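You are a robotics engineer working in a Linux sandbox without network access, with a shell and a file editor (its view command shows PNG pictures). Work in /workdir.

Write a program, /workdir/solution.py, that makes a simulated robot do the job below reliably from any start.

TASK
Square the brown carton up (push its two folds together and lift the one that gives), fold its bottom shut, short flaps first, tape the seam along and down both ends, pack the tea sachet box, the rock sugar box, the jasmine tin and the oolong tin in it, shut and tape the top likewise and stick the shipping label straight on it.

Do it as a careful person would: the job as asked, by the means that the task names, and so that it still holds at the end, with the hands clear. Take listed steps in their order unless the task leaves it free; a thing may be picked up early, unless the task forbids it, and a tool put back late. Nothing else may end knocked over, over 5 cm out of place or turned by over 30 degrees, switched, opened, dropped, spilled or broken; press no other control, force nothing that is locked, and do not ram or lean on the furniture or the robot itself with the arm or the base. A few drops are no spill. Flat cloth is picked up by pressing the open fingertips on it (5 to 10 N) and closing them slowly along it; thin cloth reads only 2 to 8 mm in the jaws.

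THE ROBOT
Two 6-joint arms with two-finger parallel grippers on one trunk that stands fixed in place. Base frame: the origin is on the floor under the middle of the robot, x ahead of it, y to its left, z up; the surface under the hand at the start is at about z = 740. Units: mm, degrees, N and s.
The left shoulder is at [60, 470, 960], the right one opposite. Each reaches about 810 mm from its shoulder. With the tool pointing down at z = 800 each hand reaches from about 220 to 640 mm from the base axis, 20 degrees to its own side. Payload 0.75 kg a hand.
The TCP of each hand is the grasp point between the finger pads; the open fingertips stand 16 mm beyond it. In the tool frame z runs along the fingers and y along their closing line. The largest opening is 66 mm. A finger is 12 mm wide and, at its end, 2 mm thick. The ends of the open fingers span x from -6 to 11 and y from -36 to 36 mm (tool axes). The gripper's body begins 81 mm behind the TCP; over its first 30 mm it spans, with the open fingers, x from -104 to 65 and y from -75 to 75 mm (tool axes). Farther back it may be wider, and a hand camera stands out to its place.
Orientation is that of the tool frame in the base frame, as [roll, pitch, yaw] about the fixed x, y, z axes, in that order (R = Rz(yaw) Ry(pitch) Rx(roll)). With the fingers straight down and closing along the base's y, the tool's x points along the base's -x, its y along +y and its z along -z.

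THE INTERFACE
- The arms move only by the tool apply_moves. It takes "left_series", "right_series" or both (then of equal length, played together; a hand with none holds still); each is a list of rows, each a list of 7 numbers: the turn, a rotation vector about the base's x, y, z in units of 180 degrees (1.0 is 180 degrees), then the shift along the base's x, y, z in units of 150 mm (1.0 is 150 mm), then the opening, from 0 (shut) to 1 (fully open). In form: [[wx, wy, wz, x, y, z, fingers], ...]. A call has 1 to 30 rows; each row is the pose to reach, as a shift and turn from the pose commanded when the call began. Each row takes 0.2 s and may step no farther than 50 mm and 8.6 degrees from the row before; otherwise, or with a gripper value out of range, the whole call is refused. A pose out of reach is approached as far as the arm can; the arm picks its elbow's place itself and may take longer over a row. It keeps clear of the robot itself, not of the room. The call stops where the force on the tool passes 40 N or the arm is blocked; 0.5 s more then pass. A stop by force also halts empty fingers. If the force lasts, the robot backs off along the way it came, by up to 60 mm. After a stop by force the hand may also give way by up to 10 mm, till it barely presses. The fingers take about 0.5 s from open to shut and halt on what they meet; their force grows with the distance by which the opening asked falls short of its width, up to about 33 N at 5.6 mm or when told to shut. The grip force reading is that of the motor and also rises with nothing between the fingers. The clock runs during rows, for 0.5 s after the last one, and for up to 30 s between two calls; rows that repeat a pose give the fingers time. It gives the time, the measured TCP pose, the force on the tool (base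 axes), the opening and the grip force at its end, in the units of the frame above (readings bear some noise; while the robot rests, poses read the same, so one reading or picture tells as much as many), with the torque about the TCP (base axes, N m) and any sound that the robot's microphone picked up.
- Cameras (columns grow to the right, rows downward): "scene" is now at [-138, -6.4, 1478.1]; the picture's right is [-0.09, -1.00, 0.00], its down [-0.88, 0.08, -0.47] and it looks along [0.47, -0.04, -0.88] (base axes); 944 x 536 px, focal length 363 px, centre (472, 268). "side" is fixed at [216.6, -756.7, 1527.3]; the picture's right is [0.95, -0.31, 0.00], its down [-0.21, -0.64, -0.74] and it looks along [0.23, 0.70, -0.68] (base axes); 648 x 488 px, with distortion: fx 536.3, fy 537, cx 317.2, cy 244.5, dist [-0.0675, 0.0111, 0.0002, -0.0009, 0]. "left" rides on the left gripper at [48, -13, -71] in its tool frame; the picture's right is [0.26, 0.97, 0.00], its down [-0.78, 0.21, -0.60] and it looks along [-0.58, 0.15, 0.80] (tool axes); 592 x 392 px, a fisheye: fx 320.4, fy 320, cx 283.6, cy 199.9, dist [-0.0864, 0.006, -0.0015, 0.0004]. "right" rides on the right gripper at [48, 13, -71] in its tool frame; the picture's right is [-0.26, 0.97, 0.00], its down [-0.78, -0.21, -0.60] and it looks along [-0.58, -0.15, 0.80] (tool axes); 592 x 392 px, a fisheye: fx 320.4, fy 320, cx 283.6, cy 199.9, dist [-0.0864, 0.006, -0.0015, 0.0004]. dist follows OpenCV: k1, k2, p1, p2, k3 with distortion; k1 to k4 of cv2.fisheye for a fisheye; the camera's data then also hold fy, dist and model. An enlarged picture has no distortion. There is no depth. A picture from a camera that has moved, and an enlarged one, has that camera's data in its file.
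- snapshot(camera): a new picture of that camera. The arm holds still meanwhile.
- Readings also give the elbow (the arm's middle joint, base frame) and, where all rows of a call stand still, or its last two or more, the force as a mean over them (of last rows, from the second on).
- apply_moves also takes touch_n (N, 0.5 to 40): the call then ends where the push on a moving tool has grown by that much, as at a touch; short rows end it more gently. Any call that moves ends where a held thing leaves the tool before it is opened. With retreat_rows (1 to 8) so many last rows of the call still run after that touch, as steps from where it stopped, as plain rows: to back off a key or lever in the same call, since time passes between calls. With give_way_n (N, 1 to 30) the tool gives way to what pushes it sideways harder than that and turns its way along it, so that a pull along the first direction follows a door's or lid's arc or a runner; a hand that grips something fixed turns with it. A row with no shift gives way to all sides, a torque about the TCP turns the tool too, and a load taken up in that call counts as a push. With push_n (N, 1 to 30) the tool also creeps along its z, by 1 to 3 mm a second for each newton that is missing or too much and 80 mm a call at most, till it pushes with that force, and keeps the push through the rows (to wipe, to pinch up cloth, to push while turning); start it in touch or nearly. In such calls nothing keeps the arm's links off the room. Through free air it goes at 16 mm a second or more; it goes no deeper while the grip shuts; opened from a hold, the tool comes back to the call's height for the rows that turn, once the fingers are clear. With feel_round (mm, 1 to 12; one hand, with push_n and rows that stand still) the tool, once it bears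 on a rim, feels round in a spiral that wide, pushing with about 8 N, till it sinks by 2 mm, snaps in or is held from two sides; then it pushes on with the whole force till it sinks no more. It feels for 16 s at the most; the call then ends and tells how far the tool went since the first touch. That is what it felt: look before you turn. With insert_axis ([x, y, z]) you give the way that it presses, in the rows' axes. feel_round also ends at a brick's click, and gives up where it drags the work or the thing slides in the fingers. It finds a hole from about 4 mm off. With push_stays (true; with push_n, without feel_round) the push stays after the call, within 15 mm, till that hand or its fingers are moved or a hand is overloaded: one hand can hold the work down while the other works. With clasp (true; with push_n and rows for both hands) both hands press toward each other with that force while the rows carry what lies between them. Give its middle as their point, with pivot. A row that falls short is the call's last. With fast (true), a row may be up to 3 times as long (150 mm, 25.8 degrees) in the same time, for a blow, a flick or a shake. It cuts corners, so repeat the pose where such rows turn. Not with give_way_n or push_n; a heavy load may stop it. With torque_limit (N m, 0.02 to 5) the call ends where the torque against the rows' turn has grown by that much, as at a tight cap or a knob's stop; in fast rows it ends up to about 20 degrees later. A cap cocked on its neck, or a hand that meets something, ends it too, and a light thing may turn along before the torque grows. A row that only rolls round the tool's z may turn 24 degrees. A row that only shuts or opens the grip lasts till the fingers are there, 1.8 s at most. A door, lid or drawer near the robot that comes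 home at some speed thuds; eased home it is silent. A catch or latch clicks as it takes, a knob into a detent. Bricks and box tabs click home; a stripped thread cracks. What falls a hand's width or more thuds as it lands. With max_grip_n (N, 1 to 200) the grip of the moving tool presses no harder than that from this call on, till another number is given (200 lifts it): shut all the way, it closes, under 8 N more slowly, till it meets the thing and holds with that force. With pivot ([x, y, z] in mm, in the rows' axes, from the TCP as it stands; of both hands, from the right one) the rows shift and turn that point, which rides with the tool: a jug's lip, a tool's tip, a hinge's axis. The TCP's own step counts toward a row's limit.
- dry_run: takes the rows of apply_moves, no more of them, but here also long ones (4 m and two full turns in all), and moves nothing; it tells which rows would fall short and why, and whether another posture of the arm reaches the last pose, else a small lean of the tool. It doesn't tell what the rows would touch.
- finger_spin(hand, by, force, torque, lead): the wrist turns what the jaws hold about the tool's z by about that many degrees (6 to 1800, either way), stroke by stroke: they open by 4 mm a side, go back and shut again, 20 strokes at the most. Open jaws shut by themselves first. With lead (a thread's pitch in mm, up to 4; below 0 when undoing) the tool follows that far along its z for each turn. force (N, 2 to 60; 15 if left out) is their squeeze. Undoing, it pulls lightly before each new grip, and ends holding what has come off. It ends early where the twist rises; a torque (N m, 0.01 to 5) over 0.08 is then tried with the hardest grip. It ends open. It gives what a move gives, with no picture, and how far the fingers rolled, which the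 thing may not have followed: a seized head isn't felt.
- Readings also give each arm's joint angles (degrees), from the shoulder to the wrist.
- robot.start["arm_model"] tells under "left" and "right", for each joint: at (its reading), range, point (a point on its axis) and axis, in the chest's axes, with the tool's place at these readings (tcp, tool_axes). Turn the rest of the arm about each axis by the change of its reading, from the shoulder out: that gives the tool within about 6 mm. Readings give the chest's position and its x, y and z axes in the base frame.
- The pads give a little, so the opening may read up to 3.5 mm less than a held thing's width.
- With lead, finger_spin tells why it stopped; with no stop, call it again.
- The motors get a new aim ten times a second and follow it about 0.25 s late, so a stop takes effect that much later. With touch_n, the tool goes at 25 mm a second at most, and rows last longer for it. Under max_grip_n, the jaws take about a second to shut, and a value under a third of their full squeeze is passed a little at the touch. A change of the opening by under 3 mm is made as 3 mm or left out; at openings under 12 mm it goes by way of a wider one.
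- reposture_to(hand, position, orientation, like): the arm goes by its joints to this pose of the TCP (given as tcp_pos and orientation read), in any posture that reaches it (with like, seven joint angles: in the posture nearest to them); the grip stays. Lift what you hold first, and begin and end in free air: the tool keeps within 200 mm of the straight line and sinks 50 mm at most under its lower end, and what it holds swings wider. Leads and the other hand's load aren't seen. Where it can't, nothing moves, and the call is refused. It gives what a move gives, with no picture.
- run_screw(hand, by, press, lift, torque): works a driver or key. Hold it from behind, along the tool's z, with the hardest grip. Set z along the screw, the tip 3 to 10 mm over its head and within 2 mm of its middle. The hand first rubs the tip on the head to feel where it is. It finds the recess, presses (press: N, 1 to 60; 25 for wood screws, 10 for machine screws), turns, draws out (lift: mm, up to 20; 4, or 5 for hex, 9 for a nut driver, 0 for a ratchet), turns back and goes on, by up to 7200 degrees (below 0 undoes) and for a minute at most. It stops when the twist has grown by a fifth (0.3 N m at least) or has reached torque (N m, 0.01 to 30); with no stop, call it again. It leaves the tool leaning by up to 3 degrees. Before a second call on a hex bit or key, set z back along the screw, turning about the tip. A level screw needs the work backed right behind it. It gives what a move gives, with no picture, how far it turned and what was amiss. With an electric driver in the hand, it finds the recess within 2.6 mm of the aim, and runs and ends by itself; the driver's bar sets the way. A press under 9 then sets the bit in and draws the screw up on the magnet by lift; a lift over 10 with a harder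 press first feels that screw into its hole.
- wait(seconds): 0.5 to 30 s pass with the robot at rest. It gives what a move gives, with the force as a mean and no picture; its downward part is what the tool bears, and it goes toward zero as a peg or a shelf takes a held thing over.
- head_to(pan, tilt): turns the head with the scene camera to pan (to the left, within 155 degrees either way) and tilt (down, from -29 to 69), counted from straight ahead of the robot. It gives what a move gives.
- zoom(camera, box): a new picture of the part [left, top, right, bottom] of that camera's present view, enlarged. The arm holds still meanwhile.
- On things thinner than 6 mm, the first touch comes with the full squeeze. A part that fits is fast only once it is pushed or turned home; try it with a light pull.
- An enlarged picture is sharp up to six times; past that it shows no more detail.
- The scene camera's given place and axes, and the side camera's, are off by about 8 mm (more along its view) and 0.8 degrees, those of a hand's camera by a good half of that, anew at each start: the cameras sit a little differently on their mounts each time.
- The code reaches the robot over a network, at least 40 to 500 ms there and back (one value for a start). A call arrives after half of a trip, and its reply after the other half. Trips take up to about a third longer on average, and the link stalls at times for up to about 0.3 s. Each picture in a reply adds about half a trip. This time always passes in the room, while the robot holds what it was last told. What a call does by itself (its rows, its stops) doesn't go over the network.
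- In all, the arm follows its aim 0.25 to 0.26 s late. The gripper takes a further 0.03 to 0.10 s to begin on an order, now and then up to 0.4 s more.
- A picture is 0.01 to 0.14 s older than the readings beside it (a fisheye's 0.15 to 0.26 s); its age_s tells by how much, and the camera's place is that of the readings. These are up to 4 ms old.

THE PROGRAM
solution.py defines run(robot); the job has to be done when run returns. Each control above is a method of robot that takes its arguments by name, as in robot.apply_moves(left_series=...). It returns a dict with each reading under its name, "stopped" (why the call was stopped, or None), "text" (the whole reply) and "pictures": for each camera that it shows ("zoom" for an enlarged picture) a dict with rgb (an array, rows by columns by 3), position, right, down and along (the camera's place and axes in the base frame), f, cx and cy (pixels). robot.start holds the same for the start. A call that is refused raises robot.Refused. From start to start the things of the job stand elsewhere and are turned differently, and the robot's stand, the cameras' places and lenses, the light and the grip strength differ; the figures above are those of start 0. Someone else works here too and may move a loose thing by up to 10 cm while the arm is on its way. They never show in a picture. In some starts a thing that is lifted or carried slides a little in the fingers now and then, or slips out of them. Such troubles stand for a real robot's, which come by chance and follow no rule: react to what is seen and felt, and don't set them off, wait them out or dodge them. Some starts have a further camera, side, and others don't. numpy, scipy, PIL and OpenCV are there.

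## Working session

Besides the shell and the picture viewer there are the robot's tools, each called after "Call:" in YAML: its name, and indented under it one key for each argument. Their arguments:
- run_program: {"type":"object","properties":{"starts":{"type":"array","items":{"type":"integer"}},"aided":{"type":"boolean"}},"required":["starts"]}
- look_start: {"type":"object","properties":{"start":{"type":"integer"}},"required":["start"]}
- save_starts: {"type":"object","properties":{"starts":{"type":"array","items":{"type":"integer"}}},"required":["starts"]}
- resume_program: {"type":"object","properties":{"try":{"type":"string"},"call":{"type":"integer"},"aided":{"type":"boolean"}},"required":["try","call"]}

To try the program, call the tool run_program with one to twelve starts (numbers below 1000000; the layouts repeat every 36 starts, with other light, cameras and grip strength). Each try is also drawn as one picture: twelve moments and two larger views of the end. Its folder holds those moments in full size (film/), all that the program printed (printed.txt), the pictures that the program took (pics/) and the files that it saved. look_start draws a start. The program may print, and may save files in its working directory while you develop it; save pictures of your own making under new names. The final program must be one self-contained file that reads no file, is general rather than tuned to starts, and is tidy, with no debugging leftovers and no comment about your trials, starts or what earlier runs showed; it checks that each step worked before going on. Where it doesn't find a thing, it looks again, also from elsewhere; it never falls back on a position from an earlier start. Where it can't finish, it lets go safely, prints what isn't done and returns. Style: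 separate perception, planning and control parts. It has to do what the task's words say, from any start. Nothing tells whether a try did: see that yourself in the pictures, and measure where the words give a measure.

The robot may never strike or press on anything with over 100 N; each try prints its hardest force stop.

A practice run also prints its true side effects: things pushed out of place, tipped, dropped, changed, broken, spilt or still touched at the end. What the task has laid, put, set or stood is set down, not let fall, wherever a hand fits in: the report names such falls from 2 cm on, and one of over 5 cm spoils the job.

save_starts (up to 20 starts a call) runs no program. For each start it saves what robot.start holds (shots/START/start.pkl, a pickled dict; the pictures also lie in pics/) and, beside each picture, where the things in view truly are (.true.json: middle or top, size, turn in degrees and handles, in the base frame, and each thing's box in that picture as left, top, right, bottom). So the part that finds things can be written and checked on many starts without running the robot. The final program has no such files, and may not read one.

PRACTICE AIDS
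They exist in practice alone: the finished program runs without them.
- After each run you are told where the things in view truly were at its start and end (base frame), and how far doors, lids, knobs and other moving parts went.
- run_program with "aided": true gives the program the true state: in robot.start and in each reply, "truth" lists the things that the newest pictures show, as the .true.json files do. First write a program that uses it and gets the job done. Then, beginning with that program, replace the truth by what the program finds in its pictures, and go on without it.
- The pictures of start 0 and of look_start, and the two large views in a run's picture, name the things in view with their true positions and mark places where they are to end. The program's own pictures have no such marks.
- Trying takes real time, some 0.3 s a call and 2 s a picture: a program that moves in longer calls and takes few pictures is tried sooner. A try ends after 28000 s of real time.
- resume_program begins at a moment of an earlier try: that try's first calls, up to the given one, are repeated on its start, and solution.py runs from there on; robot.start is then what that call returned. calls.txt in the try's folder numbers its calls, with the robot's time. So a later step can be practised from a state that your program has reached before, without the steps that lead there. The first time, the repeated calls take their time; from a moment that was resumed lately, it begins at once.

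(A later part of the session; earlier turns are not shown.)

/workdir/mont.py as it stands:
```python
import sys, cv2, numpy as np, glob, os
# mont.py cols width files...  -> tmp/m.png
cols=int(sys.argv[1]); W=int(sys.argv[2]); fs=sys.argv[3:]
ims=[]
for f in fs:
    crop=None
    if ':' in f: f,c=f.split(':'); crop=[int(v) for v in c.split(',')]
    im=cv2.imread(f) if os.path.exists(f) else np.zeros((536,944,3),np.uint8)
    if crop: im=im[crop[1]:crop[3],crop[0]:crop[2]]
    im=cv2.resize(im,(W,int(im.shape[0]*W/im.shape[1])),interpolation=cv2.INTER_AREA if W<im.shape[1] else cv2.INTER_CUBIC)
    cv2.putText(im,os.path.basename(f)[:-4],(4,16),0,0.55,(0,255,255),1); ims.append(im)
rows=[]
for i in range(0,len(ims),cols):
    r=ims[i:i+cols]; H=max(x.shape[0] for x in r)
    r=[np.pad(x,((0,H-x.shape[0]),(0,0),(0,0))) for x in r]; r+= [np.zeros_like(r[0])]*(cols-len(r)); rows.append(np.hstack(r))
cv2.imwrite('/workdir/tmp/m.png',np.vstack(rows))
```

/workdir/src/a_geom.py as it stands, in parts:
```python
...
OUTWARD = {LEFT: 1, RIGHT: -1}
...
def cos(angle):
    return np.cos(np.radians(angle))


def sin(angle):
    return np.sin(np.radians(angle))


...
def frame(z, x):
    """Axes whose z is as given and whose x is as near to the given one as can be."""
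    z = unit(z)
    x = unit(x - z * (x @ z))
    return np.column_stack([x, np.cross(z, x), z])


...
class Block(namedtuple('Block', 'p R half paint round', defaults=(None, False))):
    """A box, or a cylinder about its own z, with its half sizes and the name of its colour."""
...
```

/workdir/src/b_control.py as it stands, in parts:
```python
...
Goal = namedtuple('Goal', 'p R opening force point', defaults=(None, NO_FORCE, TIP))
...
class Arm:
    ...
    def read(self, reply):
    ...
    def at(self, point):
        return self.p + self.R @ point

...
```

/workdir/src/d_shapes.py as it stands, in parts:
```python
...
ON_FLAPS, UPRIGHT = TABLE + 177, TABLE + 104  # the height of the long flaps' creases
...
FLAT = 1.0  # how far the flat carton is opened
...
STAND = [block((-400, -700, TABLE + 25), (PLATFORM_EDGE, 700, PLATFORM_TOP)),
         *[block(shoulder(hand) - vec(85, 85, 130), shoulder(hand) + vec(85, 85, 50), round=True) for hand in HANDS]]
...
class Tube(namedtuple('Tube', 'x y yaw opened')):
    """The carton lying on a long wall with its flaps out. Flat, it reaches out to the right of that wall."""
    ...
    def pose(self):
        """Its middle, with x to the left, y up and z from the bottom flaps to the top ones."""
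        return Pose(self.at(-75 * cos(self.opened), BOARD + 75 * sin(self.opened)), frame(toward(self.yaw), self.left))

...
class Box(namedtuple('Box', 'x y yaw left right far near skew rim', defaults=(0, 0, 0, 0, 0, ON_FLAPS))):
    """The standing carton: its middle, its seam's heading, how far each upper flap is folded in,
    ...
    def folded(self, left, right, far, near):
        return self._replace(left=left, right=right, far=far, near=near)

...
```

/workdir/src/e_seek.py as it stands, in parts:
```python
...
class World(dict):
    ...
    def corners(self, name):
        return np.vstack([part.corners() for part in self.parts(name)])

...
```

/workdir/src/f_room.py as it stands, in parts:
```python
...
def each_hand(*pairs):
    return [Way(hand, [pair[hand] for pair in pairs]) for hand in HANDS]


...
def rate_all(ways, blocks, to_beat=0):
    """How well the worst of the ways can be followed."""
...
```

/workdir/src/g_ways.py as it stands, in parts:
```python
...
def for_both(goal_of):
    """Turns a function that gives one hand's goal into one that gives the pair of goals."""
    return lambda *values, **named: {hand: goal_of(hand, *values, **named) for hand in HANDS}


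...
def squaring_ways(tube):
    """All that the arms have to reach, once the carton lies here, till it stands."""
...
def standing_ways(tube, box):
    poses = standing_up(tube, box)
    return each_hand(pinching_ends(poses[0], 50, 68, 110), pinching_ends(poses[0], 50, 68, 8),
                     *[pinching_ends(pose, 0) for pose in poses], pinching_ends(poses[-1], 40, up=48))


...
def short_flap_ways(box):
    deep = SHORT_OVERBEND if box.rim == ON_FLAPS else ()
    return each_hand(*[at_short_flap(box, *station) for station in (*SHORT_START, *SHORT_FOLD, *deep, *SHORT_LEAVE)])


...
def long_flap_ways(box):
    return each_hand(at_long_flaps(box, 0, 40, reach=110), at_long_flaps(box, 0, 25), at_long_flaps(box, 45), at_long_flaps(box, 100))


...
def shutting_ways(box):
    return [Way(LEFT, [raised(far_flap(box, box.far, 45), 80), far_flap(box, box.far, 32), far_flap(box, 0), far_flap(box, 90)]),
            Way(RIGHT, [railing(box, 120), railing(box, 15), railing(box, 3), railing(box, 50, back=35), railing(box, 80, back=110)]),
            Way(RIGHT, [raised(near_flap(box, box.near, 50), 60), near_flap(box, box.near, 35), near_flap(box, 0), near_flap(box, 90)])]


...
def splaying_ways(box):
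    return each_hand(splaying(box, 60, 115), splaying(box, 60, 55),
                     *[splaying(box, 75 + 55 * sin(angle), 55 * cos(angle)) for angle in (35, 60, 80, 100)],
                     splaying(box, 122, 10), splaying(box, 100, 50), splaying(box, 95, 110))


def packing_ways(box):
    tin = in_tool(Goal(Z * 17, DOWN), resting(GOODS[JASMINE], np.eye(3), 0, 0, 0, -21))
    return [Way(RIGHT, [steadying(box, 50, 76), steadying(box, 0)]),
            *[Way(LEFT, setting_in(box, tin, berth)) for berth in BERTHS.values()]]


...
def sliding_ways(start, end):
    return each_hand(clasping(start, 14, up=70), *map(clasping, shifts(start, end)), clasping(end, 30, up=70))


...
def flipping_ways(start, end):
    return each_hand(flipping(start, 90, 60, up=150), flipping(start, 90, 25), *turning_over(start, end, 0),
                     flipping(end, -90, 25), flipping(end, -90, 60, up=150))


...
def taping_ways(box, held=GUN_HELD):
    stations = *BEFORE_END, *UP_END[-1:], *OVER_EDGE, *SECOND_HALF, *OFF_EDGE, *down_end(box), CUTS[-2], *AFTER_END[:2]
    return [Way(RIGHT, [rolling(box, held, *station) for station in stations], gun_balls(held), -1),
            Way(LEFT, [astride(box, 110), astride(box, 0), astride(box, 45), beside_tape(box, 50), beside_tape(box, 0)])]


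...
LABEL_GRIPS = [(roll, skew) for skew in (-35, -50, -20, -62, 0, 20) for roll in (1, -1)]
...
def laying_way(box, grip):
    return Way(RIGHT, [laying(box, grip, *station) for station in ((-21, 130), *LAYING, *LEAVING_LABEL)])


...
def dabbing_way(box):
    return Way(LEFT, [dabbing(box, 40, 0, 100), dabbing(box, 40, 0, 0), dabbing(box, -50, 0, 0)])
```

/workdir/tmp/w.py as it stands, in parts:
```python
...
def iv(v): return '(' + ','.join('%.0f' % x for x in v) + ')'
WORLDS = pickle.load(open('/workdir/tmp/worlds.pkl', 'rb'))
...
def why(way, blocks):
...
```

View /workdir/tmp/m.png

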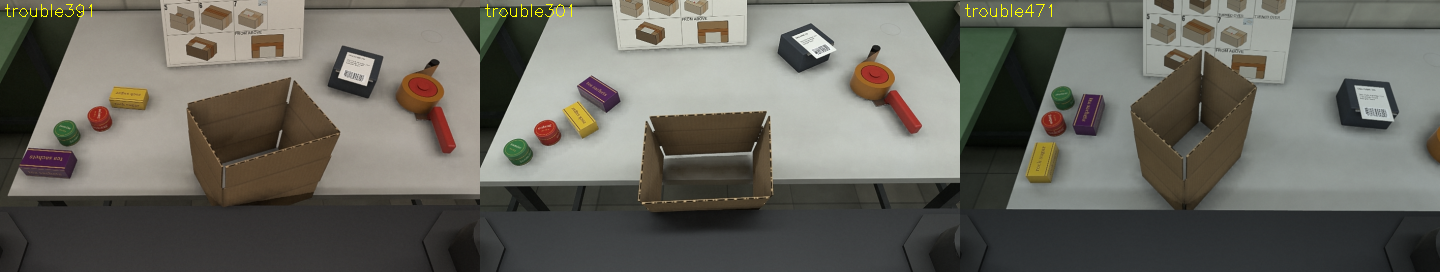

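```bash
cd /workdir && cat src/e_seek.py | sed -n '1,182p;202,262p'
```

```text
# ======================================================================================
# Perception: finding the things
# ======================================================================================

FREE = 60, 60, 40  # the spread of a position and a heading that are hardly known


def sound(found, length):
    return found is not None and found.share > 0.45 and found.length > length


def find_table(picture):
    """The outline of the table's top."""
    x, y = np.mgrid[200:900:10, -1000:800:10]
    white = picture.sample(np.stack([x, y, np.full(x.shape, TABLE)], axis=-1), 'white')[0] > 0.5
    labels = ndimage.label(ndimage.binary_opening(white, iterations=2))[0]
    top = labels == np.bincount(labels[labels > 0]).argmax()
    return cv2.convexHull(np.column_stack([x[top], y[top]]).astype(np.float32))


def find_leaflet(cloud):
    """The leaflet and the room behind it, from the landmarks that lie in one steep plane."""
    points = cloud[(np.abs(cloud - vec(700, 0, 900)) < vec(250, 600, 110)).all(axis=1)]
    if len(points) < 40:
        return None
    chance, face = np.random.default_rng(0), points[:0]
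    for a, b, c in chance.choice(points, (200, 3)):
        normal = unit(np.cross(b - a, c - a) + 1e-9)
        near = points[np.abs((points - a) @ normal) < 5]
        face = near if len(near) > len(face) and abs(normal[0]) > 0.6 else face
    if len(face) < 30:
        return None
    middle = face.mean(axis=0)
    normal = np.linalg.svd(face - middle, full_matrices=False)[2][2]
    R = frame(-normal * np.sign(normal[0]), Z)
    sides = np.percentile((face - middle) @ R[:, 1], (1, 99))
    middle += R[:, 1] * sides.mean() + R[:, 0] * (TABLE + 133 - middle[2]) / R[2, 0] - R[:, 2] * 60
    return Block(middle, R, vec(145, max(430 - np.ptp(sides) / 2, 215), 60))


def find_good(kind, pictures, spots, floor, screens, guess=None):
    """One of the goods, near its guessed place or else at one of the spots; floor(point) is what it may rest on."""
    def tried(attitude, spot, yaws):
        def shape(values):
            return [resting(kind, attitude, *values)]
        starts = [(*spot[:2], yaw, floor(spot)) for yaw in yaws]
        found = best_fit(shape, starts, (*FREE, 1), pictures, 20, screens)
        return found, shape(found.values)[0]

    if guess is not None:
        ahead = guess.R[:, np.abs(guess.R[2, :2]).argmin()]
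        found, good = tried(rot(Z, -heading(ahead)) @ guess.R, guess.p, [heading(ahead)])
        if sound(found, 120) and found.share > 0.6:
            return good
    options = []
    for spot in spots:
        for rank, attitude in enumerate(attitudes(kind)):
            found, good = tried(attitude, spot, [0] if kind.round and not rank else range(0, 180, 30))
            if sound(found, 70):
                options.append((merit(found) * (0.65 if rank else 1), good))
    return max(options, key=lambda option: option[0])[1] if options else None


def from_guess(shape, guess, starts, spread, pictures, screens, reach=30):
    """The fit from the guess if that is a good one, else the best one from the starts."""
    fits = [fit(shape, guess, spread, pictures, (20, 12, 8, 5, 4, 3), screens)] if guess is not None else []
    if starts and not (fits and fits[0].share > 0.7):
        fits.append(best_fit(shape, starts, spread, pictures, reach, screens))
    return max(fits, key=merit, default=None)


def find_pose(parts, height, pictures, guess, spots, screens):
    """The pose of a thing of these parts that lies at this height; its first part may be at one of the spots."""
    found = from_guess(lambda values: placed(lying(*values, height), parts),
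                       guess and (*guess.p[:2], heading(guess.R[:, 0])), around(spots, parts[0].p), FREE, pictures, screens)
    return lying(*found.values, height) if sound(found, 250) else None


def around(spots, point):
    """Starts for a fit, with any heading, that put a thing's point at one of the spots."""
    return [(*(spot - rot(Z, yaw) @ point)[:2], yaw) for spot in spots for yaw in range(0, 360, 30)]


def find_tube(pictures, guess, spots, screens, loose):
    """The lying carton; loose is how uncertain its opening is."""
    if guess is None:
        starts = [(*start, FLAT) for start in around(spots, vec(0, -75, 0))]
    else:
        openings = [guess.opened] if loose < 12 else [FLAT, 20, 45, 65, 85]
        starts = [(*place, guess.yaw, opened) for opened in openings
                  for place in [guess[:2]] + [(spot + guess.left * 75 * cos(opened))[:2] for spot in spots]]
    found = from_guess(lambda values: Tube(*values).blocks(), guess, starts, (*FREE, loose), pictures, screens, 40)
    if found is not None and found.values[3] < 12:
        found = fit(lambda values: Tube(*values, FLAT).blocks(), found.values[:3], FREE, pictures, (12, 6, 4, 3), screens)
    return Tube(*[*found.values, FLAT][:4]) if sound(found, 400) else None


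def flap_evidence(box, side, pictures, screens):
    """How well the outline of one flap matches the pictures."""
    blocks, total = box.blocks(), 0
    for picture in pictures:
        line = outline(blocks, picture.view.position, screens, only=4 + side)
        if line is not None and len(line.part):
            _, clear, in_view = edges_near(line, blocks, picture, 4)
            total += np.sum((clear - 0.45) * in_view * (line.own[:, 0] > -0.8))
    return total


def find_box(pictures, guess, spots, screens, loose):
    """The standing carton, near the guess or at one of the spots; loose is how uncertain each flap is."""
    def shape(values):
        return Box(*values, guess.rim).blocks()

    def flaps_sought(box):
        for side in np.flatnonzero(loose > 12):
            angles = np.arange(-2, 2.01, 7 / loose[side]) * loose[side] + guess.flaps[side]
            options = [box._replace(**{box._fields[3 + side]: angle}) for angle in angles if -100 < angle < 125]
            box = max(options, key=lambda option: flap_evidence(option, side, pictures, screens)
                      - ((option.flaps[side] - guess.flaps[side]) / loose[side]) ** 2)
        return box

    loose = np.broadcast_to(vec(*np.atleast_1d(loose)), 4)
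    shear = 5 if guess.rim == ON_FLAPS and min(guess.left, guess.right) < 45 else 1.5
    starts = [(*spot[:2], guess.yaw + turn, *guess[3:-1]) for spot in spots for turn in range(-60, 61, 30)]
    found = from_guess(shape, guess[:-1], starts, (*FREE, *np.minimum(loose, 12), shear), pictures, screens)
    if loose.max() > 12:
        box = flaps_sought(Box(*found.values, guess.rim))
        found = fit(shape, box[:-1], (*FREE, *np.minimum(loose, 8), shear), pictures, (12, 8, 5, 4, 3), screens)
    return Box(*found.values, guess.rim) if sound(found, 350) else None


def find_gun_in_hand(pictures, tool, guess, screens):
    """The gun's pose in the axes of the tool that holds it."""
    def held(values):
        turn = turned_by(values[3:])
        return Pose(turn @ guess.p + values[:3], turn @ guess.R)

    found = max((fit(lambda values: placed(tool.place(held(values)), GUN_PARTS), (0, 0, 0, 0, swing, 0),
                     (8, 1, 8, 4, 9, 2), pictures, (24, 16, 10, 6, 4, 3), screens) for swing in (0, -12, 12)), key=merit)
    return held(found.values) if sound(found, 200) else None


def find_label(pictures, guess, loose):
    """The label near its guessed pose; loose is how uncertain its sag is."""
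    def shape(values):
        x, y, turn, sag = values
        end, swing = guess.p - guess.R[:, 0] * LABEL_HALF[0], rot(Z, turn) @ rot(guess.R[:, 1], sag)
        return [guess._replace(p=end + vec(x, y, 0) + swing @ (guess.p - end), R=swing @ guess.R)]

    found = best_fit(shape, [(0, 0, turn, 0) for turn in (0, -15, 15)], (15, 15, 15, loose), pictures, 24)
    return shape(found.values)[0] if sound(found, 120) else None


def tape_shown(picture, box, end):
    """Whether the picture shows tape down an end of the carton (1 or -1), or all along its seam (0)."""
    stations = [(end * (LONG + BOARD) / 2, up) for up in range(-28, -11, 4)] if end else [(x, 0) for x in range(-96, 97, 8)]
    across = np.arange(-62, 63, 4)
    look, = picture.sample(vec(*[[box.at(along, y, up) for y in across] for along, up in stations]), 'tape')
    tape = look > np.median(look[:, np.abs(across) > 36], axis=1, keepdims=True) + 0.07
    return np.mean(tape.sum(axis=1) > 7 if end else tape[:, np.abs(across) == 6].all(axis=1)) > 0.75


class Sight:
    """Takes pictures and corrects them by the calibration."""

    def __init__(self, motion):
        self.motion = motion
        self.calibration = Calibration()
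        self.whites = {}
        self.overview = None

    def shot(self, hand=None):
        camera = hand or 'scene'
        self.motion.rest(0.5)
        view = View(self.motion.call('snapshot', camera=camera)['pictures'][camera])
        if hand is None:
            self.overview = Shot(view, None, None)
            return self.overview
        return Shot(view, hand, self.motion[hand].q - self.motion[hand].offsets)



class World(dict):
    """Where the things that lie about were last seen, by their names."""

    def __init__(self, things, table=None):
        super().__init__(things)
        self.table = table

    def parts(self, name):
        if name == CARTON:
            return self[name].blocks()
        return placed(self[name], {GUN: GUN_PARTS, FEEDER: FEEDER_PARTS}[name]) if name in (GUN, FEEDER) else [self[name]]

    def blocks(self, *without):
        """What stands in the way; the flat carton counts as part of the table."""
        return STAND + [part for name in self if name not in without and not is_flat(self[name]) for part in self.parts(name)]

    def corners(self, name):
        return np.vstack([part.corners() for part in self.parts(name)])

    def inland(self, point):
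        """How far a point lies from the table's edges."""
        return cv2.pointPolygonTest(self.table, (float(point[0]), float(point[1])), True)

    def in_box(self, point):
        box = self.get(CARTON)
        return isinstance(box, Box) and (np.abs(box.local(point)[:2]) < vec(LONG, SHORT) / 2).all()

    def floor(self, point):
        """The height of what a thing at this point would rest on."""
        carton = self.get(CARTON)
        if is_flat(carton) and (np.abs(carton.pose().inverse().at(*point)) < vec(185, np.inf, 125)).all():
            return TABLE + 2 * BOARD
        return FLOOR if self.in_box(point) else TABLE

    def spots(self, name, pictures, paint, height, least):
        """Up to three places on the table that show this paint and aren't taken by the gun."""
        taken = self.parts(GUN) if GUN in self and name != GUN else []
        found = []
        for spot in (spot for picture in pictures for spot in picture.patches(paint, TABLE + height, least)):
            if (spot[0] > 100 and self.inland(vec(max(spot[0], 300), spot[1])) > -20
                    and all(part.distance(spot) > 25 for part in taken)
                    and all(np.linalg.norm(spot - other) > 30 for other in found)):
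                found.append(spot)
        return found[:3]

    def seek(self, name, pictures, loose):
        """The thing as the pictures show it, or None; loose is how uncertain the carton's folds are."""
        guess, screens = self.get(name), self.blocks(name)
        if name in GOODS:
            spots = self.spots(name, pictures, GOODS[name].paint, 25, 400)
            return find_good(GOODS[name], pictures, spots, self.floor, screens, guess)
        if name == GUN:
            spots = self.spots(name, pictures, 'orange', 40, 2500)
            return find_pose(GUN_PARTS, TABLE + GUN_HEIGHT, pictures, guess, spots, screens)
        if name == FEEDER:
            return find_pose(FEEDER_PARTS, TABLE, pictures, guess, self.spots(name, pictures, 'dark', 50, 3000), screens)
        height = self.corners(name)[:, 2].mean() - TABLE if guess else BOARD
        spots = self.spots(name, pictures[-1:], 'card', height, 12000)[:1]
        return (find_box if isinstance(guess, Box) else find_tube)(pictures, guess, spots, screens, loose)
```

```bash
cd /workdir && cat src/f_room.py; cat tmp/w.py; sed -n 1,200p mock.py
```

```text
# ======================================================================================
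# Planning: free ways through the room
# ======================================================================================

# Balls (x, y, z, radius) that cover a finger, reckoned from its pad, and the rest of the left hand.
FINGER_BALLS = vec((0, 2, 11, 6), (0, 4, 1, 8), (-1, 6, -12, 11), (-2, 10, -30, 16), (-3, 15, -54, 21))
HAND_BALLS = vec(*[(-5, y, -91, 25) for y in (-58, -29, 0, 29, 58)], (-90, 0, -117, 34), (-50, 0, -115, 26),
                 (49, -13, -80, 20), (32, 0, -110, 20), (-6, 0, -135, 36), (-3, 0, -168, 36))
NO_BALLS = np.zeros((0, 4))
JOINT_LEVERS = np.radians([500, 550, 450, 150, 220, 130])
PARKED = vec(0, -25, 112, 0, 90, 0)
MARGIN = 25


def arm_balls(hand, q, opening, load=NO_BALLS):
    """Balls that cover the forearm, the hand and what it holds."""
    points, _, p, R = arm_chain(hand, q)
    finger = FINGER_BALLS + vec(0, opening / 2, 0, 0)
    own = np.vstack([finger, finger * vec(1, -1, 1, 1), HAND_BALLS * vec(1, OUTWARD[hand], 1, 1), load])
    own[:, :3] = p + own[:, :3] @ R.T
    return np.vstack([own, np.column_stack([np.linspace(points[2], points[3], 7), np.full(7, 40)])])


def cover(blocks):
    """Balls that cover these blocks."""
    balls = []
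    for part in blocks:
        cell = np.clip(part.half.min(), 14, 24)
        counts = np.ceil(part.half / cell).astype(int)
        radius = 0.8 * np.linalg.norm(part.half / counts)
        balls += [(*(part.p + part.R @ (((2 * vec(*index) + 1) / counts - 1) * part.half)), radius)
                  for index in np.ndindex(*counts)]
    return vec(*balls)


class Space:
    """Where one arm can be: clear of these blocks and of the other arm's balls."""

    def __init__(self, hand, blocks, other=NO_BALLS, load=NO_BALLS):
        self.hand, self.blocks, self.other, self.load = hand, stacked(blocks), other, load

    def clearance(self, q, opening):
        balls = arm_balls(self.hand, q, opening, self.load)
        apart = np.linalg.norm(balls[:, None, :3] - self.other[:, :3], axis=2) - balls[:, 3:] - self.other[:, 3]
        return min((self.blocks.distance(balls[:, :3]) - balls[:, 3]).min(), apart.min(initial=np.inf))

    def route(self, start, end, opening):
        """Postures that lead from start to end; near these two, the way may be as narrow as it is there."""
        ends = [(q, self.clearance(q, opening) - 2) for q in (start, end)]

        def free(q):
            needed = min(MARGIN, *[gap + 0.1 * np.abs(q - at) @ JOINT_LEVERS for at, gap in ends])
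            return self.clearance(q, opening) >= needed

        def advance(a, b):
            """How far the straight way from a to b is free."""
            for q in np.linspace(a, b, int(np.abs(b - a) @ JOINT_LEVERS / 22) + 2)[1:]:
                if not free(q):
                    break
                a = q
            return a

        def joined(a, b):
            return np.allclose(advance(a, b), b)

        chance = np.random.default_rng(0)
        trees, aim = ([[start]], [[end]]), start
        for turn in range(400):
            reached = []
            for tree in trees:
                branch = min(tree, key=lambda path: np.abs(path[-1] - aim) @ JOINT_LEVERS)
                tip = advance(branch[-1], aim)
                reached.append(branch + [tip])
                if abs(tip[4]) > STRAIGHT_WRIST:
                    tree.append(reached[-1])
            if all(np.allclose(path[-1], aim) for path in reached):
                return shortened(reached[0][:-1] + reached[1][::-1], joined)
            aim = chance.dirichlet((1, 1, 0.6)) @ vec(start, end, PARKED)
            aim = np.clip(aim + chance.normal(size=6) * vec(8, 10, 10, 14, 14, 20) * (1 + turn / 60),
                          JOINT_LOW + 8, np.minimum(JOINT_HIGH - 8, vec(180, 180, 145, 180, 180, 180)))
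            aim[4] = np.copysign(max(abs(aim[4]), STRAIGHT_WRIST + 4), aim[4])
        raise Unreachable(f'no free way for the {self.hand} arm')


def shortened(path, joined):
    short, index = [path[0]], 0
    while index < len(path) - 1:
        index = next(k for k in range(len(path) - 1, index, -1) if k == index + 1 or joined(path[index], path[k]))
        short.append(path[index])
    return short


def tracks(hand, goals):
    """The runs of postures in which the arm can follow these goals, each with the room that its joints keep."""
    first = goals[0]._replace(opening=goals[0].opening or 0)
    fine = [first] + cut({hand: first}, {hand: goals[1:]}, 20, 5)[hand]
    for q in postures(hand, first.p, first.R):
        run = []
        for goal in fine:
            q = next_posture(hand, goal.p, goal.R, q)
            if q is None:
                break
            run.append(q)
        else:
            run = np.array(run)
            room = min((run - JOINT_LOW).min(), (JOINT_HIGH - run).min(), np.abs(run[:, 4]).min() / 2,
                       (run[:, 2].min() - 24) / 2, 150 - run[:, 2].max())
            yield list(zip(run, fine)), room


# Goals that one hand is to follow, the balls of its load, and the side to which its wrist must bend (0 for either).
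Way = namedtuple('Way', 'hand goals load bend', defaults=(NO_BALLS, 0))


def each_hand(*pairs):
    return [Way(hand, [pair[hand] for pair in pairs]) for hand in HANDS]


def rate(way, blocks):
    """How well the arm can follow the way, from 0 (not at all) to 1, and the posture in which to begin."""
    space, best = Space(way.hand, blocks, load=way.load), (0, None)
    for run, room in tracks(way.hand, way.goals):
        if run[0][0][4] * way.bend >= 0 and room > 0:
            gap = min(space.clearance(q, goal.opening) for q, goal in run[::-2])
            score = min(room / 8, (gap + 4) / 16, 1)
            if score > best[0]:
                best = score, run[0][0]
    return best


def rate_all(ways, blocks, to_beat=0):
    """How well the worst of the ways can be followed."""
    worst = 1
    for way in ways:
        worst = min(worst, rate(way, blocks)[0])
        if worst <= to_beat:
            break
    return worst


def choose(options, ways_for, blocks, enough=0.99):
    """The first of the options whose ways are good enough, else the best one."""
    best, chosen = 0, None
    for option in options:
        score = rate_all(ways_for(option), blocks, best)
        if score > best:
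            best, chosen = score, option
        if best >= enough:
            break
    if not best:
        raise Unreachable('there is no room for the arms')
    return chosen
import sys, glob, pickle, time, numpy as np
for f in sorted(glob.glob('/workdir/src/[a-y]_*.py')): exec(compile(open(f).read(), f, 'exec'))
np.set_printoptions(precision=0, suppress=True, linewidth=200)
def iv(v): return '(' + ','.join('%.0f' % x for x in v) + ')'
WORLDS = pickle.load(open('/workdir/tmp/worlds.pkl', 'rb'))
def world(s):
    w = WORLDS[s]
    return World({LEAFLET: Block(*w['leaf']) if w['leaf'] else Block(vec(770, 40, 843), frame(vec(-cos(30), 0, sin(30)), Z), vec(145, 250, 60)), GUN: lying(*w['gun'], 769), FEEDER: lying(*w['feeder'])}, w['table'])
def why(way, blocks):
    out = []
    sp = Space(way.hand, blocks, load=way.load)
    for run, room in tracks(way.hand, way.goals):
        if run[0][0][4] * way.bend < 0: continue
        gaps = [sp.clearance(q, g.opening) for q, g in run]; k = int(np.argmin(gaps)); b = arm_balls(way.hand, run[k][0], run[k][1].opening, way.load)
        who = int(np.argmin([(p.distance(b[:, :3]) - b[:, 3]).min() for p in blocks]))
        out.append('room %.0f gap %.0f@%d/%d blk%d' % (room, gaps[k], k, len(run), who))
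    return way.hand[0] + ': ' + (' | '.join(out) or 'no track')
"""kinematic dry run of the job with perfect perception: python3 mock.py starts(comma/all) [-v]"""
import sys, glob, pickle, time, traceback, numpy as np
for f in sorted(glob.glob('/workdir/src/[a-y]_*.py')): exec(compile(open(f).read(), f, 'exec'))
np.set_printoptions(precision=0, suppress=True, linewidth=200)
V = '-v' in sys.argv; LAST = next((int(a[2:]) for a in sys.argv if a.startswith('-l')), 99)
def iv(v): return '(' + ','.join('%.0f' % x for x in v) + ')'
WORLDS = pickle.load(open('/workdir/tmp/worlds.pkl', 'rb'))
class Refused(Exception): pass
class Robot:
    Refused = Refused
    def __init__(s): s.start = pickle.load(open('/workdir/shots/0/start.pkl', 'rb')); s.rows = s.calls = 0
    def __getattr__(s, name):
        def f(**kw):
            s.calls += 1; n = max([len(v) for k, v in kw.items() if k.endswith('_series')] or [0]); assert n <= 30; s.rows += n
            return {'stopped': None, 'text': 'heard: rip, snap'}
        return f
mv = Motion.move; JOB = None
def move(self, ways, step=28, turn=5.5, free=True, **k):
    plans = {h: self[h].plan(g) for h, g in self.cut(ways, step, turn).items()}
    for i in range(0, len(next(iter(plans.values()))), 3):
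        B = {h: arm_balls(h, plans[h][i][1] if h in plans else self[h].q, plans[h][i][0].opening if h in plans else self[h].opening, JOB.loads.get(h, NO_BALLS)) for h in HANDS}
        gaps = {'arms': (np.linalg.norm(B[LEFT][:, None, :3] - B[RIGHT][:, :3], axis=2) - B[LEFT][:, 3:] - B[RIGHT][:, 3]).min()}
        A = np.vstack([B[h] for h in plans])
        for n, parts in (('stand', STAND), ('leaf', JOB.world.parts(LEAFLET)), ('feeder', JOB.world.parts(FEEDER))): gaps[n] = min((p.distance(A[:, :3]) - A[:, 3]).min() for p in parts)
        for n, g in gaps.items():
            if g < 0 and g < JOB.tight.get((JOB.now, n), 0) and (JOB.now, n) != ('label', 'feeder'): JOB.tight[JOB.now, n] = g
    mv(self, ways, step, turn, False, **k)
    for h in ways:
        A = self[h]; A.p, A.R, A.q = A.goal.p, A.goal.R, A.plan_q; A.opening = A.goal.opening or 22
Motion.move = move
Motion.feel = lambda *a, **k: True
tape_shown = lambda *a: JOB.now == 'tape'
LAID = [0]
find_label = lambda p, g, loose: (LAID.__setitem__(0, 1) or g) if loose > 1 else g if LAID[0] else None
Sight.shot = Sight.picture = lambda *a: None
class Mock(Job):
    def survey(s):
        w = WORLDS[s.s]; s.park()
        s.world = World({LEAFLET: Block(*w['leaf']) if w['leaf'] else Block(vec(770, 40, 843), frame(vec(-cos(30), 0, sin(30)), Z), vec(145, 250, 60)), GUN: lying(*w['gun'], 769), FEEDER: lying(*w['feeder']), CARTON: Tube(*w['tube'], FLAT),
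                         **{n: resting(GOODS[n], np.eye(3), *v) for n, v in w['goods'].items()}}, w['table'])
    def note(s, *a, **k): return True
    def close_pictures(s, *a): return [None]
    def wide_pictures(s): return []
    def inspect(s, *g, **k):
        if V and g: print('      carton', iv(g[0]))
        return Job.inspect(s, *g[:1], **k)
    def check_width(s, *a, **k): pass
    def gauge_gun(s): return s.held[RIGHT][1]
    def __getattr__(s, n): raise AttributeError(n)
    def put_down(s, hand, goal):
        n = s.held[hand][0]; Job.put_down(s, hand, goal)
        if V: print('      put', hand, n, iv(s.world[n].p))
for n in dir(Job):
    if n.startswith('verify_'): setattr(Mock, n, lambda *a, **k: None)
for s in range(36) if sys.argv[1] == 'all' else range(sys.argv[1] == 'odd', 36, 2) if sys.argv[1] in ('odd', 'even') else map(int, sys.argv[1].split(',')):
    r = Robot(); JOB = job = Mock(r); job.s = s; job.tight = {}; job.world[FEEDER] = lying(900, 0, 0); t0 = time.time(); res = 'ok'; LAID[0] = 0
    for name, step in job.steps()[:LAST + 1]:
        job.now = step.__name__; t1 = time.time()
        try: step()
        except Trouble as e:
            tb = [f for f in traceback.extract_tb(e.__traceback__) if 'i_job' in f.filename]
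            res = 'FAIL %s: %s @ %s' % (job.now, e, ' '.join('%s:%d' % (f.name, f.lineno) for f in tb)); break
        if V: print('  ', job.now, 'rows', r.rows, 'cpu %.1f' % (time.time() - t1))
    print(s, res, 'calls', r.calls, 'rows', r.rows, 'cpu %.0f' % (time.time() - t0), ' '.join('%s/%s:%.0f' % (*k, g) for k, g in job.tight.items()), flush=True)
```

```bash
cd /workdir && python3 - <<'E'
exec(open('tmp/w.py').read())
for s in range(36):
    w=WORLDS[s]; t=np.array(w['table']).reshape(-1,2)
    xs=[next((x for x in range(150,500,5) if cv2.pointPolygonTest(w['table'],(float(x),float(y)),False)>=0),None) for y in (-300,0,300)]
    L=w['leaf']; lx=[min(c[0] for c in Block(*L).corners() if c[2]<900)] if L else None
    print(s,xs,'far',t[:,0].max(),'tube',iv(w['tube']),'leaf',iv(lx) if lx else None, 'feeder',iv(w['feeder']),'gun',iv(w['gun']))
E
python3 mont.py 4 470 shots/{0,21,34,15,16,7,22,35}/pics/000_scene.png 2>&1 | tail -1; ls shots/0 shots/0/pics
```

```text
0 [235, 235, 240] far 890.0 tube (457,-105,-2) leaf (711) feeder (585,-450,0) gun (462,-594,9)
1 [265, 270, 280] far 890.0 tube (515,-61,-10) leaf (671) feeder (607,-365,-2) gun (573,-515,6)
2 [215, 220, 230] far 890.0 tube (279,-59,21) leaf (622) feeder (482,-483,-7) gun (343,-683,2)
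3 [None, 295, 230] far 890.0 tube (384,23,-19) leaf (604) feeder (448,-278,-16) gun (430,-458,5)
4 [260, 260, 260] far 890.0 tube (360,25,1) leaf (719) feeder (635,-334,15) gun (564,-505,-2)
5 [None, 335, 200] far 890.0 tube (380,45,0) leaf (672) feeder (535,-300,0) gun (430,-480,5)
6 [220, 220, 220] far 890.0 tube (348,-47,106) leaf (680) feeder (568,-291,4) gun (523,-473,-11)
7 [210, 215, 220] far 890.0 tube (380,-5,0) leaf (640) feeder (535,-350,0) gun (414,-491,10)
8 [None, 315, 250] far 890.0 tube (357,-56,10) leaf (671) feeder (559,-382,5) gun (430,-562,5)
9 [445, 305, 250] far 890.0 tube (325,-9,1) leaf (658) feeder (437,-340,2) gun (430,-520,5)
10 [215, 220, 220] far 890.0 tube (408,-20,13) leaf (653) feeder (640,-342,-17) gun (450,-517,1)
11 [230, 230, 230] far 890.0 tube (380,95,0) leaf (646) feeder (535,-250,0) gun (414,-391,10)
12 [None, None, 345] far 890.0 tube (445,119,7) leaf (627) feeder (700,-229,11) gun (430,-409,5)
13 [None, 265, 260] far 890.0 tube (420,-60,0) leaf (743) feeder (571,-392,2) gun (430,-572,5)
14 [235, 240, 240] far 890.0 tube (468,-59,-6) leaf (704) feeder (667,-346,-7) gun (443,-548,14)
15 [255, 250, 250] far 810.0 tube (484,-38,-8) leaf (754) feeder (667,-355,3) gun (516,-553,-1)
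16 [260, 260, 260] far 890.0 tube (360,23,17) leaf (716) feeder (610,-308,1) gun (440,-520,16)
17 [None, 325, 250] far 890.0 tube (418,-48,1) leaf (700) feeder (585,-350,0) gun (430,-530,5)
18 [210, 215, 220] far 890.0 tube (460,-33,-30) leaf (618) feeder (512,-322,13) gun (496,-524,7)
19 [270, 270, 270] far 890.0 tube (430,-5,0) leaf (704) feeder (585,-350,0) gun (474,-482,10)
20 [215, 220, 220] far 890.0 tube (302,-28,16) leaf (610) feeder (539,-332,-4) gun (442,-514,18)
21 [None, 290, 290] far 890.0 tube (420,-60,0) leaf (794) feeder (716,-330,29) gun (430,-510,5)
22 [None, None, 260] far 890.0 tube (400,128,3) leaf (654) feeder (656,-204,-13) gun (430,-384,5)
23 [None, None, 250] far 890.0 tube (423,153,19) leaf (702) feeder (610,-208,-13) gun (430,-388,5)
24 [None, 220, 220] far 890.0 tube (413,4,-6) leaf (662) feeder (476,-328,-16) gun (430,-508,5)
25 [255, 260, 260] far 890.0 tube (430,45,0) leaf (696) feeder (585,-300,0) gun (463,-431,10)
26 [None, None, 220] far 890.0 tube (345,80,25) leaf (610) feeder (585,-196,6) gun (430,-376,5)
27 [230, 230, 230] far 890.0 tube (375,35,1) leaf (635) feeder (642,-268,-16) gun (401,-436,17)
28 [235, 240, 245] far 890.0 tube (435,-55,10) leaf (736) feeder (683,-345,-22) gun (454,-525,11)
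29 [240, 245, 250] far 890.0 tube (444,-129,-6) leaf (678) feeder (711,-436,10) gun (481,-540,24)
30 [210, 215, 220] far 890.0 tube (332,-75,-21) leaf (491) feeder (484,-384,17) gun (474,-561,3)
31 [235, 240, 240] far 890.0 tube (386,-51,-7) leaf (708) feeder (653,-323,-13) gun (436,-391,-10)
32 [475, 280, 230] far 890.0 tube (384,-48,-2) leaf (656) feeder (439,-376,-1) gun (430,-556,5)
33 [265, 270, 280] far 890.0 tube (423,-108,-10) leaf (665) feeder (667,-467,-9) gun (455,-538,7)
34 [265, 270, 280] far 890.0 tube (437,-92,25) leaf (686) feeder (597,-367,-25) gun (513,-537,-6)
35 [220, 220, 220] far 890.0 tube (336,74,-19) leaf (641) feeder (555,-220,-15) gun (416,-413,-4)
shots/0:
pics
start.pkl

shots/0/pics:
000_left.json
000_left.png
000_left.true.json
000_right.json
000_right.png
000_right.true.json
000_scene.json
000_scene.png
000_scene.true.json
000_side.json
000_side.png
000_side.true.json
```

```bash
cd /workdir; OMP_NUM_THREADS=1 python3 - <<'E'
exec(open('tmp/w.py').read())
blocks=STAND
def r(ways): return '%.1f'%rate_all(ways,blocks)
for x in (290,320,340,360,380,400,420):
    B=Box(x,0,90); W=Box(x,-20,142); U=Box(x,-20,142)._replace(rim=UPRIGHT)
    print(x,'stand',[r(standing_ways(Tube(tx,45,0,88),B)) for tx in (380,410)],
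      'flip',[r(flipping_ways(Box(x,y,90).folded(90,90,90,90),Box(x,y,90).folded(90,90,90,90))) for y in (0,30)],
      'short',r(short_flap_ways(W)),'long',r(long_flap_ways(W)),'tape',r(taping_ways(W)),r(taping_ways(U)),
      'splay',r(splaying_ways(U._replace(y=10))),'pack',r(packing_ways(U._replace(y=35,far=-46,near=-46))),'shut',r(shutting_ways(U._replace(far=-46,near=-46))),
      'label',r([laying_way(U._replace(yaw=135),LABEL_GRIPS[0]),dabbing_way(U)]), 'slide',r(sliding_ways(Box(x,0,90).folded(90,90,90,90),W)),flush=True)
E
cat src/d_shapes.py | sed -n 40,132p
```

```text
290 stand ['0.5', '0.5'] flip ['0.3', '0.3'] short 1.0 long 1.0 tape 1.0 0.0 splay 0.6 pack 1.0 shut 0.6 label 1.0 slide 1.0
320 stand ['0.0', '0.0'] flip ['1.0', '1.0'] short 1.0 long 1.0 tape 1.0 0.6 splay 0.2 pack 1.0 shut 1.0 label 1.0 slide 1.0
340 stand ['0.0', '0.0'] flip ['1.0', '1.0'] short 1.0 long 1.0 tape 1.0 1.0 splay 0.0 pack 1.0 shut 1.0 label 1.0 slide 1.0
360 stand ['0.0', '0.0'] flip ['1.0', '1.0'] short 1.0 long 0.9 tape 1.0 1.0 splay 0.0 pack 1.0 shut 1.0 label 1.0 slide 1.0
380 stand ['0.0', '0.0'] flip ['1.0', '1.0'] short 1.0 long 0.0 tape 0.8 1.0 splay 0.0 pack 0.9 shut 0.9 label 1.0 slide 1.0
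400 stand ['0.0', '0.0'] flip ['1.0', '1.0'] short 0.6 long 0.0 tape 0.0 0.9 splay 0.0 pack 0.2 shut 0.5 label 0.7 slide 1.0
420 stand ['0.0', '0.0'] flip ['1.0', '1.0'] short 0.0 long 0.0 tape 0.0 0.0 splay 0.0 pack 0.0 shut 0.0 label 0.0 slide 1.0
    return Pose(vec(x, y, z), rot(Z, yaw))


def attitudes(kind):
    """The ways in which one of the goods can lie, the upright one first."""
    return [np.eye(3), rot(X, 90)] + ([] if kind.round else [rot(Y, 90)])


def resting(kind, attitude, x, y, yaw, floor=TABLE):
    return Block(vec(x, y, floor + np.abs(attitude[2]) @ kind.half), rot(Z, yaw) @ attitude, *kind)


def panel(start, end, middle, half):
    """A board from start to end that reaches to both sides along middle."""
    return Block((start + end) / 2, frame(np.cross(end - start, middle), end - start),
                 vec(np.linalg.norm(end - start) / 2, half, BOARD / 2), 'card')


class Tube(namedtuple('Tube', 'x y yaw opened')):
    """The carton lying on a long wall with its flaps out. Flat, it reaches out to the right of that wall."""

    @property
    def left(self):
        return toward(self.yaw + 90)

    def at(self, left, up=0):
        return vec(self.x, self.y, TABLE + up) + self.left * left

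    def folds(self):
        return {LEFT: self.at(110), RIGHT: self.at(-110 - 150 * cos(self.opened), 150 * sin(self.opened))}

    def pose(self):
        """Its middle, with x to the left, y up and z from the bottom flaps to the top ones."""
        return Pose(self.at(-75 * cos(self.opened), BOARD + 75 * sin(self.opened)), frame(toward(self.yaw), self.left))

    def blocks(self):
        lean = -self.left * cos(self.opened) + Z * sin(self.opened)
        corners = [self.at(110, BOARD), self.at(-110, BOARD)]
        corners += [corners[1] + 150 * lean, corners[0] + 150 * lean]
        parts = []
        for a, b in zip(corners, corners[1:] + corners[:1]):
            inset, out = 2 * unit(b - a), np.cross(toward(self.yaw), unit(b - a)) * BOARD / 2
            parts.append(panel(a + inset + out, b - inset + out, toward(self.yaw), WALL / 2 + FLAP))
        return parts


def is_flat(thing):
    return isinstance(thing, Tube) and thing.opened == FLAT


class Box(namedtuple('Box', 'x y yaw left right far near skew rim', defaults=(0, 0, 0, 0, 0, ON_FLAPS))):
    """The standing carton: its middle, its seam's heading, how far each upper flap is folded in,
    how far its corners are out of square, and its height."""

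    @property
    def along(self):
        return toward(self.yaw)

    @property
    def across(self):
        return toward(self.yaw - 90 + self.skew)

    @property
    def flaps(self):
        return vec(*self[3:7])

    def at(self, along=0, across=0, up=0):
        """A point reckoned from the middle of the shut top: toward the left end, toward the far side, and up."""
        return vec(self.x, self.y, self.rim + 2 + up) + self.along * along + self.across * across

    def local(self, point):
        return np.array([self.along, self.across, Z]) @ (point - self.at())

    def on_long_flap(self, hand, angle, reach, off=0, along=0):
        """A point off the outer face of the long flap on a hand's side (the far one is the left hand's)."""
        out = SHORT / 2 - reach * sin(angle) + off * cos(angle)
        return self.at(along, OUTWARD[hand] * out, reach * cos(angle) + off * sin(angle) - 2)

    def folded(self, left, right, far, near):
        return self._replace(left=left, right=right, far=far, near=near)

    def creases(self):
        """For each flap, the middle of its crease and the axis that it folds in about."""
        return [(self.at(LONG / 2, 0, -6), self.across), (self.at(-LONG / 2, 0, -6), -self.across),
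                (self.at(0, SHORT / 2, -2), -self.along), (self.at(0, -SHORT / 2, -2), self.along)]

    def blocks(self):
        """The four walls, then their flaps."""
        walls, flaps = [], []
        for (crease, side), width, angle in zip(self.creases(), (SHORT, SHORT, LONG, LONG), self.flaps):
            walls.append(panel(at_height(crease, TABLE), crease, side, (width + BOARD) / 2))
            flaps.append(panel(crease, crease + FLAP * rot(side, angle) @ Z, side, (width - BOARD) / 2 - 1))
        return walls + flaps
```

```bash
cd /workdir && OMP_NUM_THREADS=1 python3 - <<'E'
exec(open('tmp/w.py').read())
blocks=STAND
def r(ways): return '%.1f'%rate_all(ways,blocks)
print('splay')
for x in (335,350,365):
  for y in (-40,0,40):
    print(x,y,[r(splaying_ways(Box(x,y,yaw)._replace(rim=UPRIGHT))) for yaw in (110,120,132,140,148,160,170)],flush=True)
print([why(w,blocks) for w in splaying_ways(Box(350,10,140)._replace(rim=UPRIGHT))])
print([why(w,blocks) for w in long_flap_ways(Box(380,-20,142))])
import functools
def pe(hand, pose, opening, back=0, up=0):
    R = pose.R @ frame(Z * cos(P) - Y * sin(P), -Y)
    return Goal(pose.at(110 * OUTWARD[hand], YP, -103 - back) + Z * up, R, opening)
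pinching_ends=for_both(pe); YP=20
for P in (44,35,25,15,8):
    print('P',P,'start',[r(each_hand(*[pinching_ends(Tube(tx,45,0,88).pose(),50,*v) for v in ((68,110),(68,8),(0,0))])) for tx in (360,380,400,420,440,460)],
      'end',[r(standing_ways(Tube(450,45,0,88),Box(x,0,90))) for x in (290,310,330,350,370,390)],flush=True)
for tx in (375,400,425,450,475):
    t=Tube(tx,0,0,FLAT); print(tx,[r([w]) for w in squaring_ways(t)[:2]])
E
```

```text
splay
335 -40 ['0.0', '0.0', '0.6', '0.0', '0.0', '1.0', '1.0']
335 0 ['0.8', '1.0', '1.0', '0.2', '0.0', '0.8', '1.0']
335 40 ['1.0', '1.0', '1.0', '0.5', '0.0', '0.5', '1.0']
350 -40 ['0.0', '0.0', '0.0', '0.0', '0.0', '1.0', '1.0']
350 0 ['0.2', '1.0', '1.0', '0.1', '0.0', '0.9', '1.0']
350 40 ['1.0', '1.0', '1.0', '0.4', '0.0', '0.6', '1.0']
365 -40 ['0.0', '0.0', '0.0', '0.0', '0.0', '0.9', '1.0']
365 0 ['0.0', '0.5', '1.0', '0.0', '0.0', '1.0', '1.0']
365 40 ['1.0', '1.0', '1.0', '0.2', '0.0', '0.8', '0.8']
['l: room 17 gap 170@10/20 blk1', 'r: room 1 gap 80@10/20 blk0']
['l: no track', 'r: room 11 gap 163@10/11 blk0']
P 44 start ['0.6', '0.9', '0.9', '1.0', '1.0', '1.0'] end ['0.5', '0.0', '0.0', '0.0', '0.0', '0.0']
P 35 start ['0.0', '0.0', '0.0', '0.2', '0.4', '1.0'] end ['1.0', '0.8', '0.3', '0.0', '0.0', '0.0']
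P 25 start ['0.0', '0.0', '0.0', '0.0', '0.0', '0.9'] end ['0.8', '0.8', '0.8', '0.8', '0.3', '0.0']
P 15 start ['0.0', '0.0', '0.0', '0.0', '0.0', '0.0'] end ['0.2', '0.2', '0.2', '0.2', '0.2', '0.2']
P 8 start ['0.0', '0.0', '0.0', '0.0', '0.0', '0.0'] end ['0.0', '0.0', '0.0', '0.0', '0.0', '0.0']
375 ['1.0', '1.0']
400 ['1.0', '1.0']
425 ['1.0', '1.0']
450 ['1.0', '1.0']
475 ['1.0', '1.0']
```

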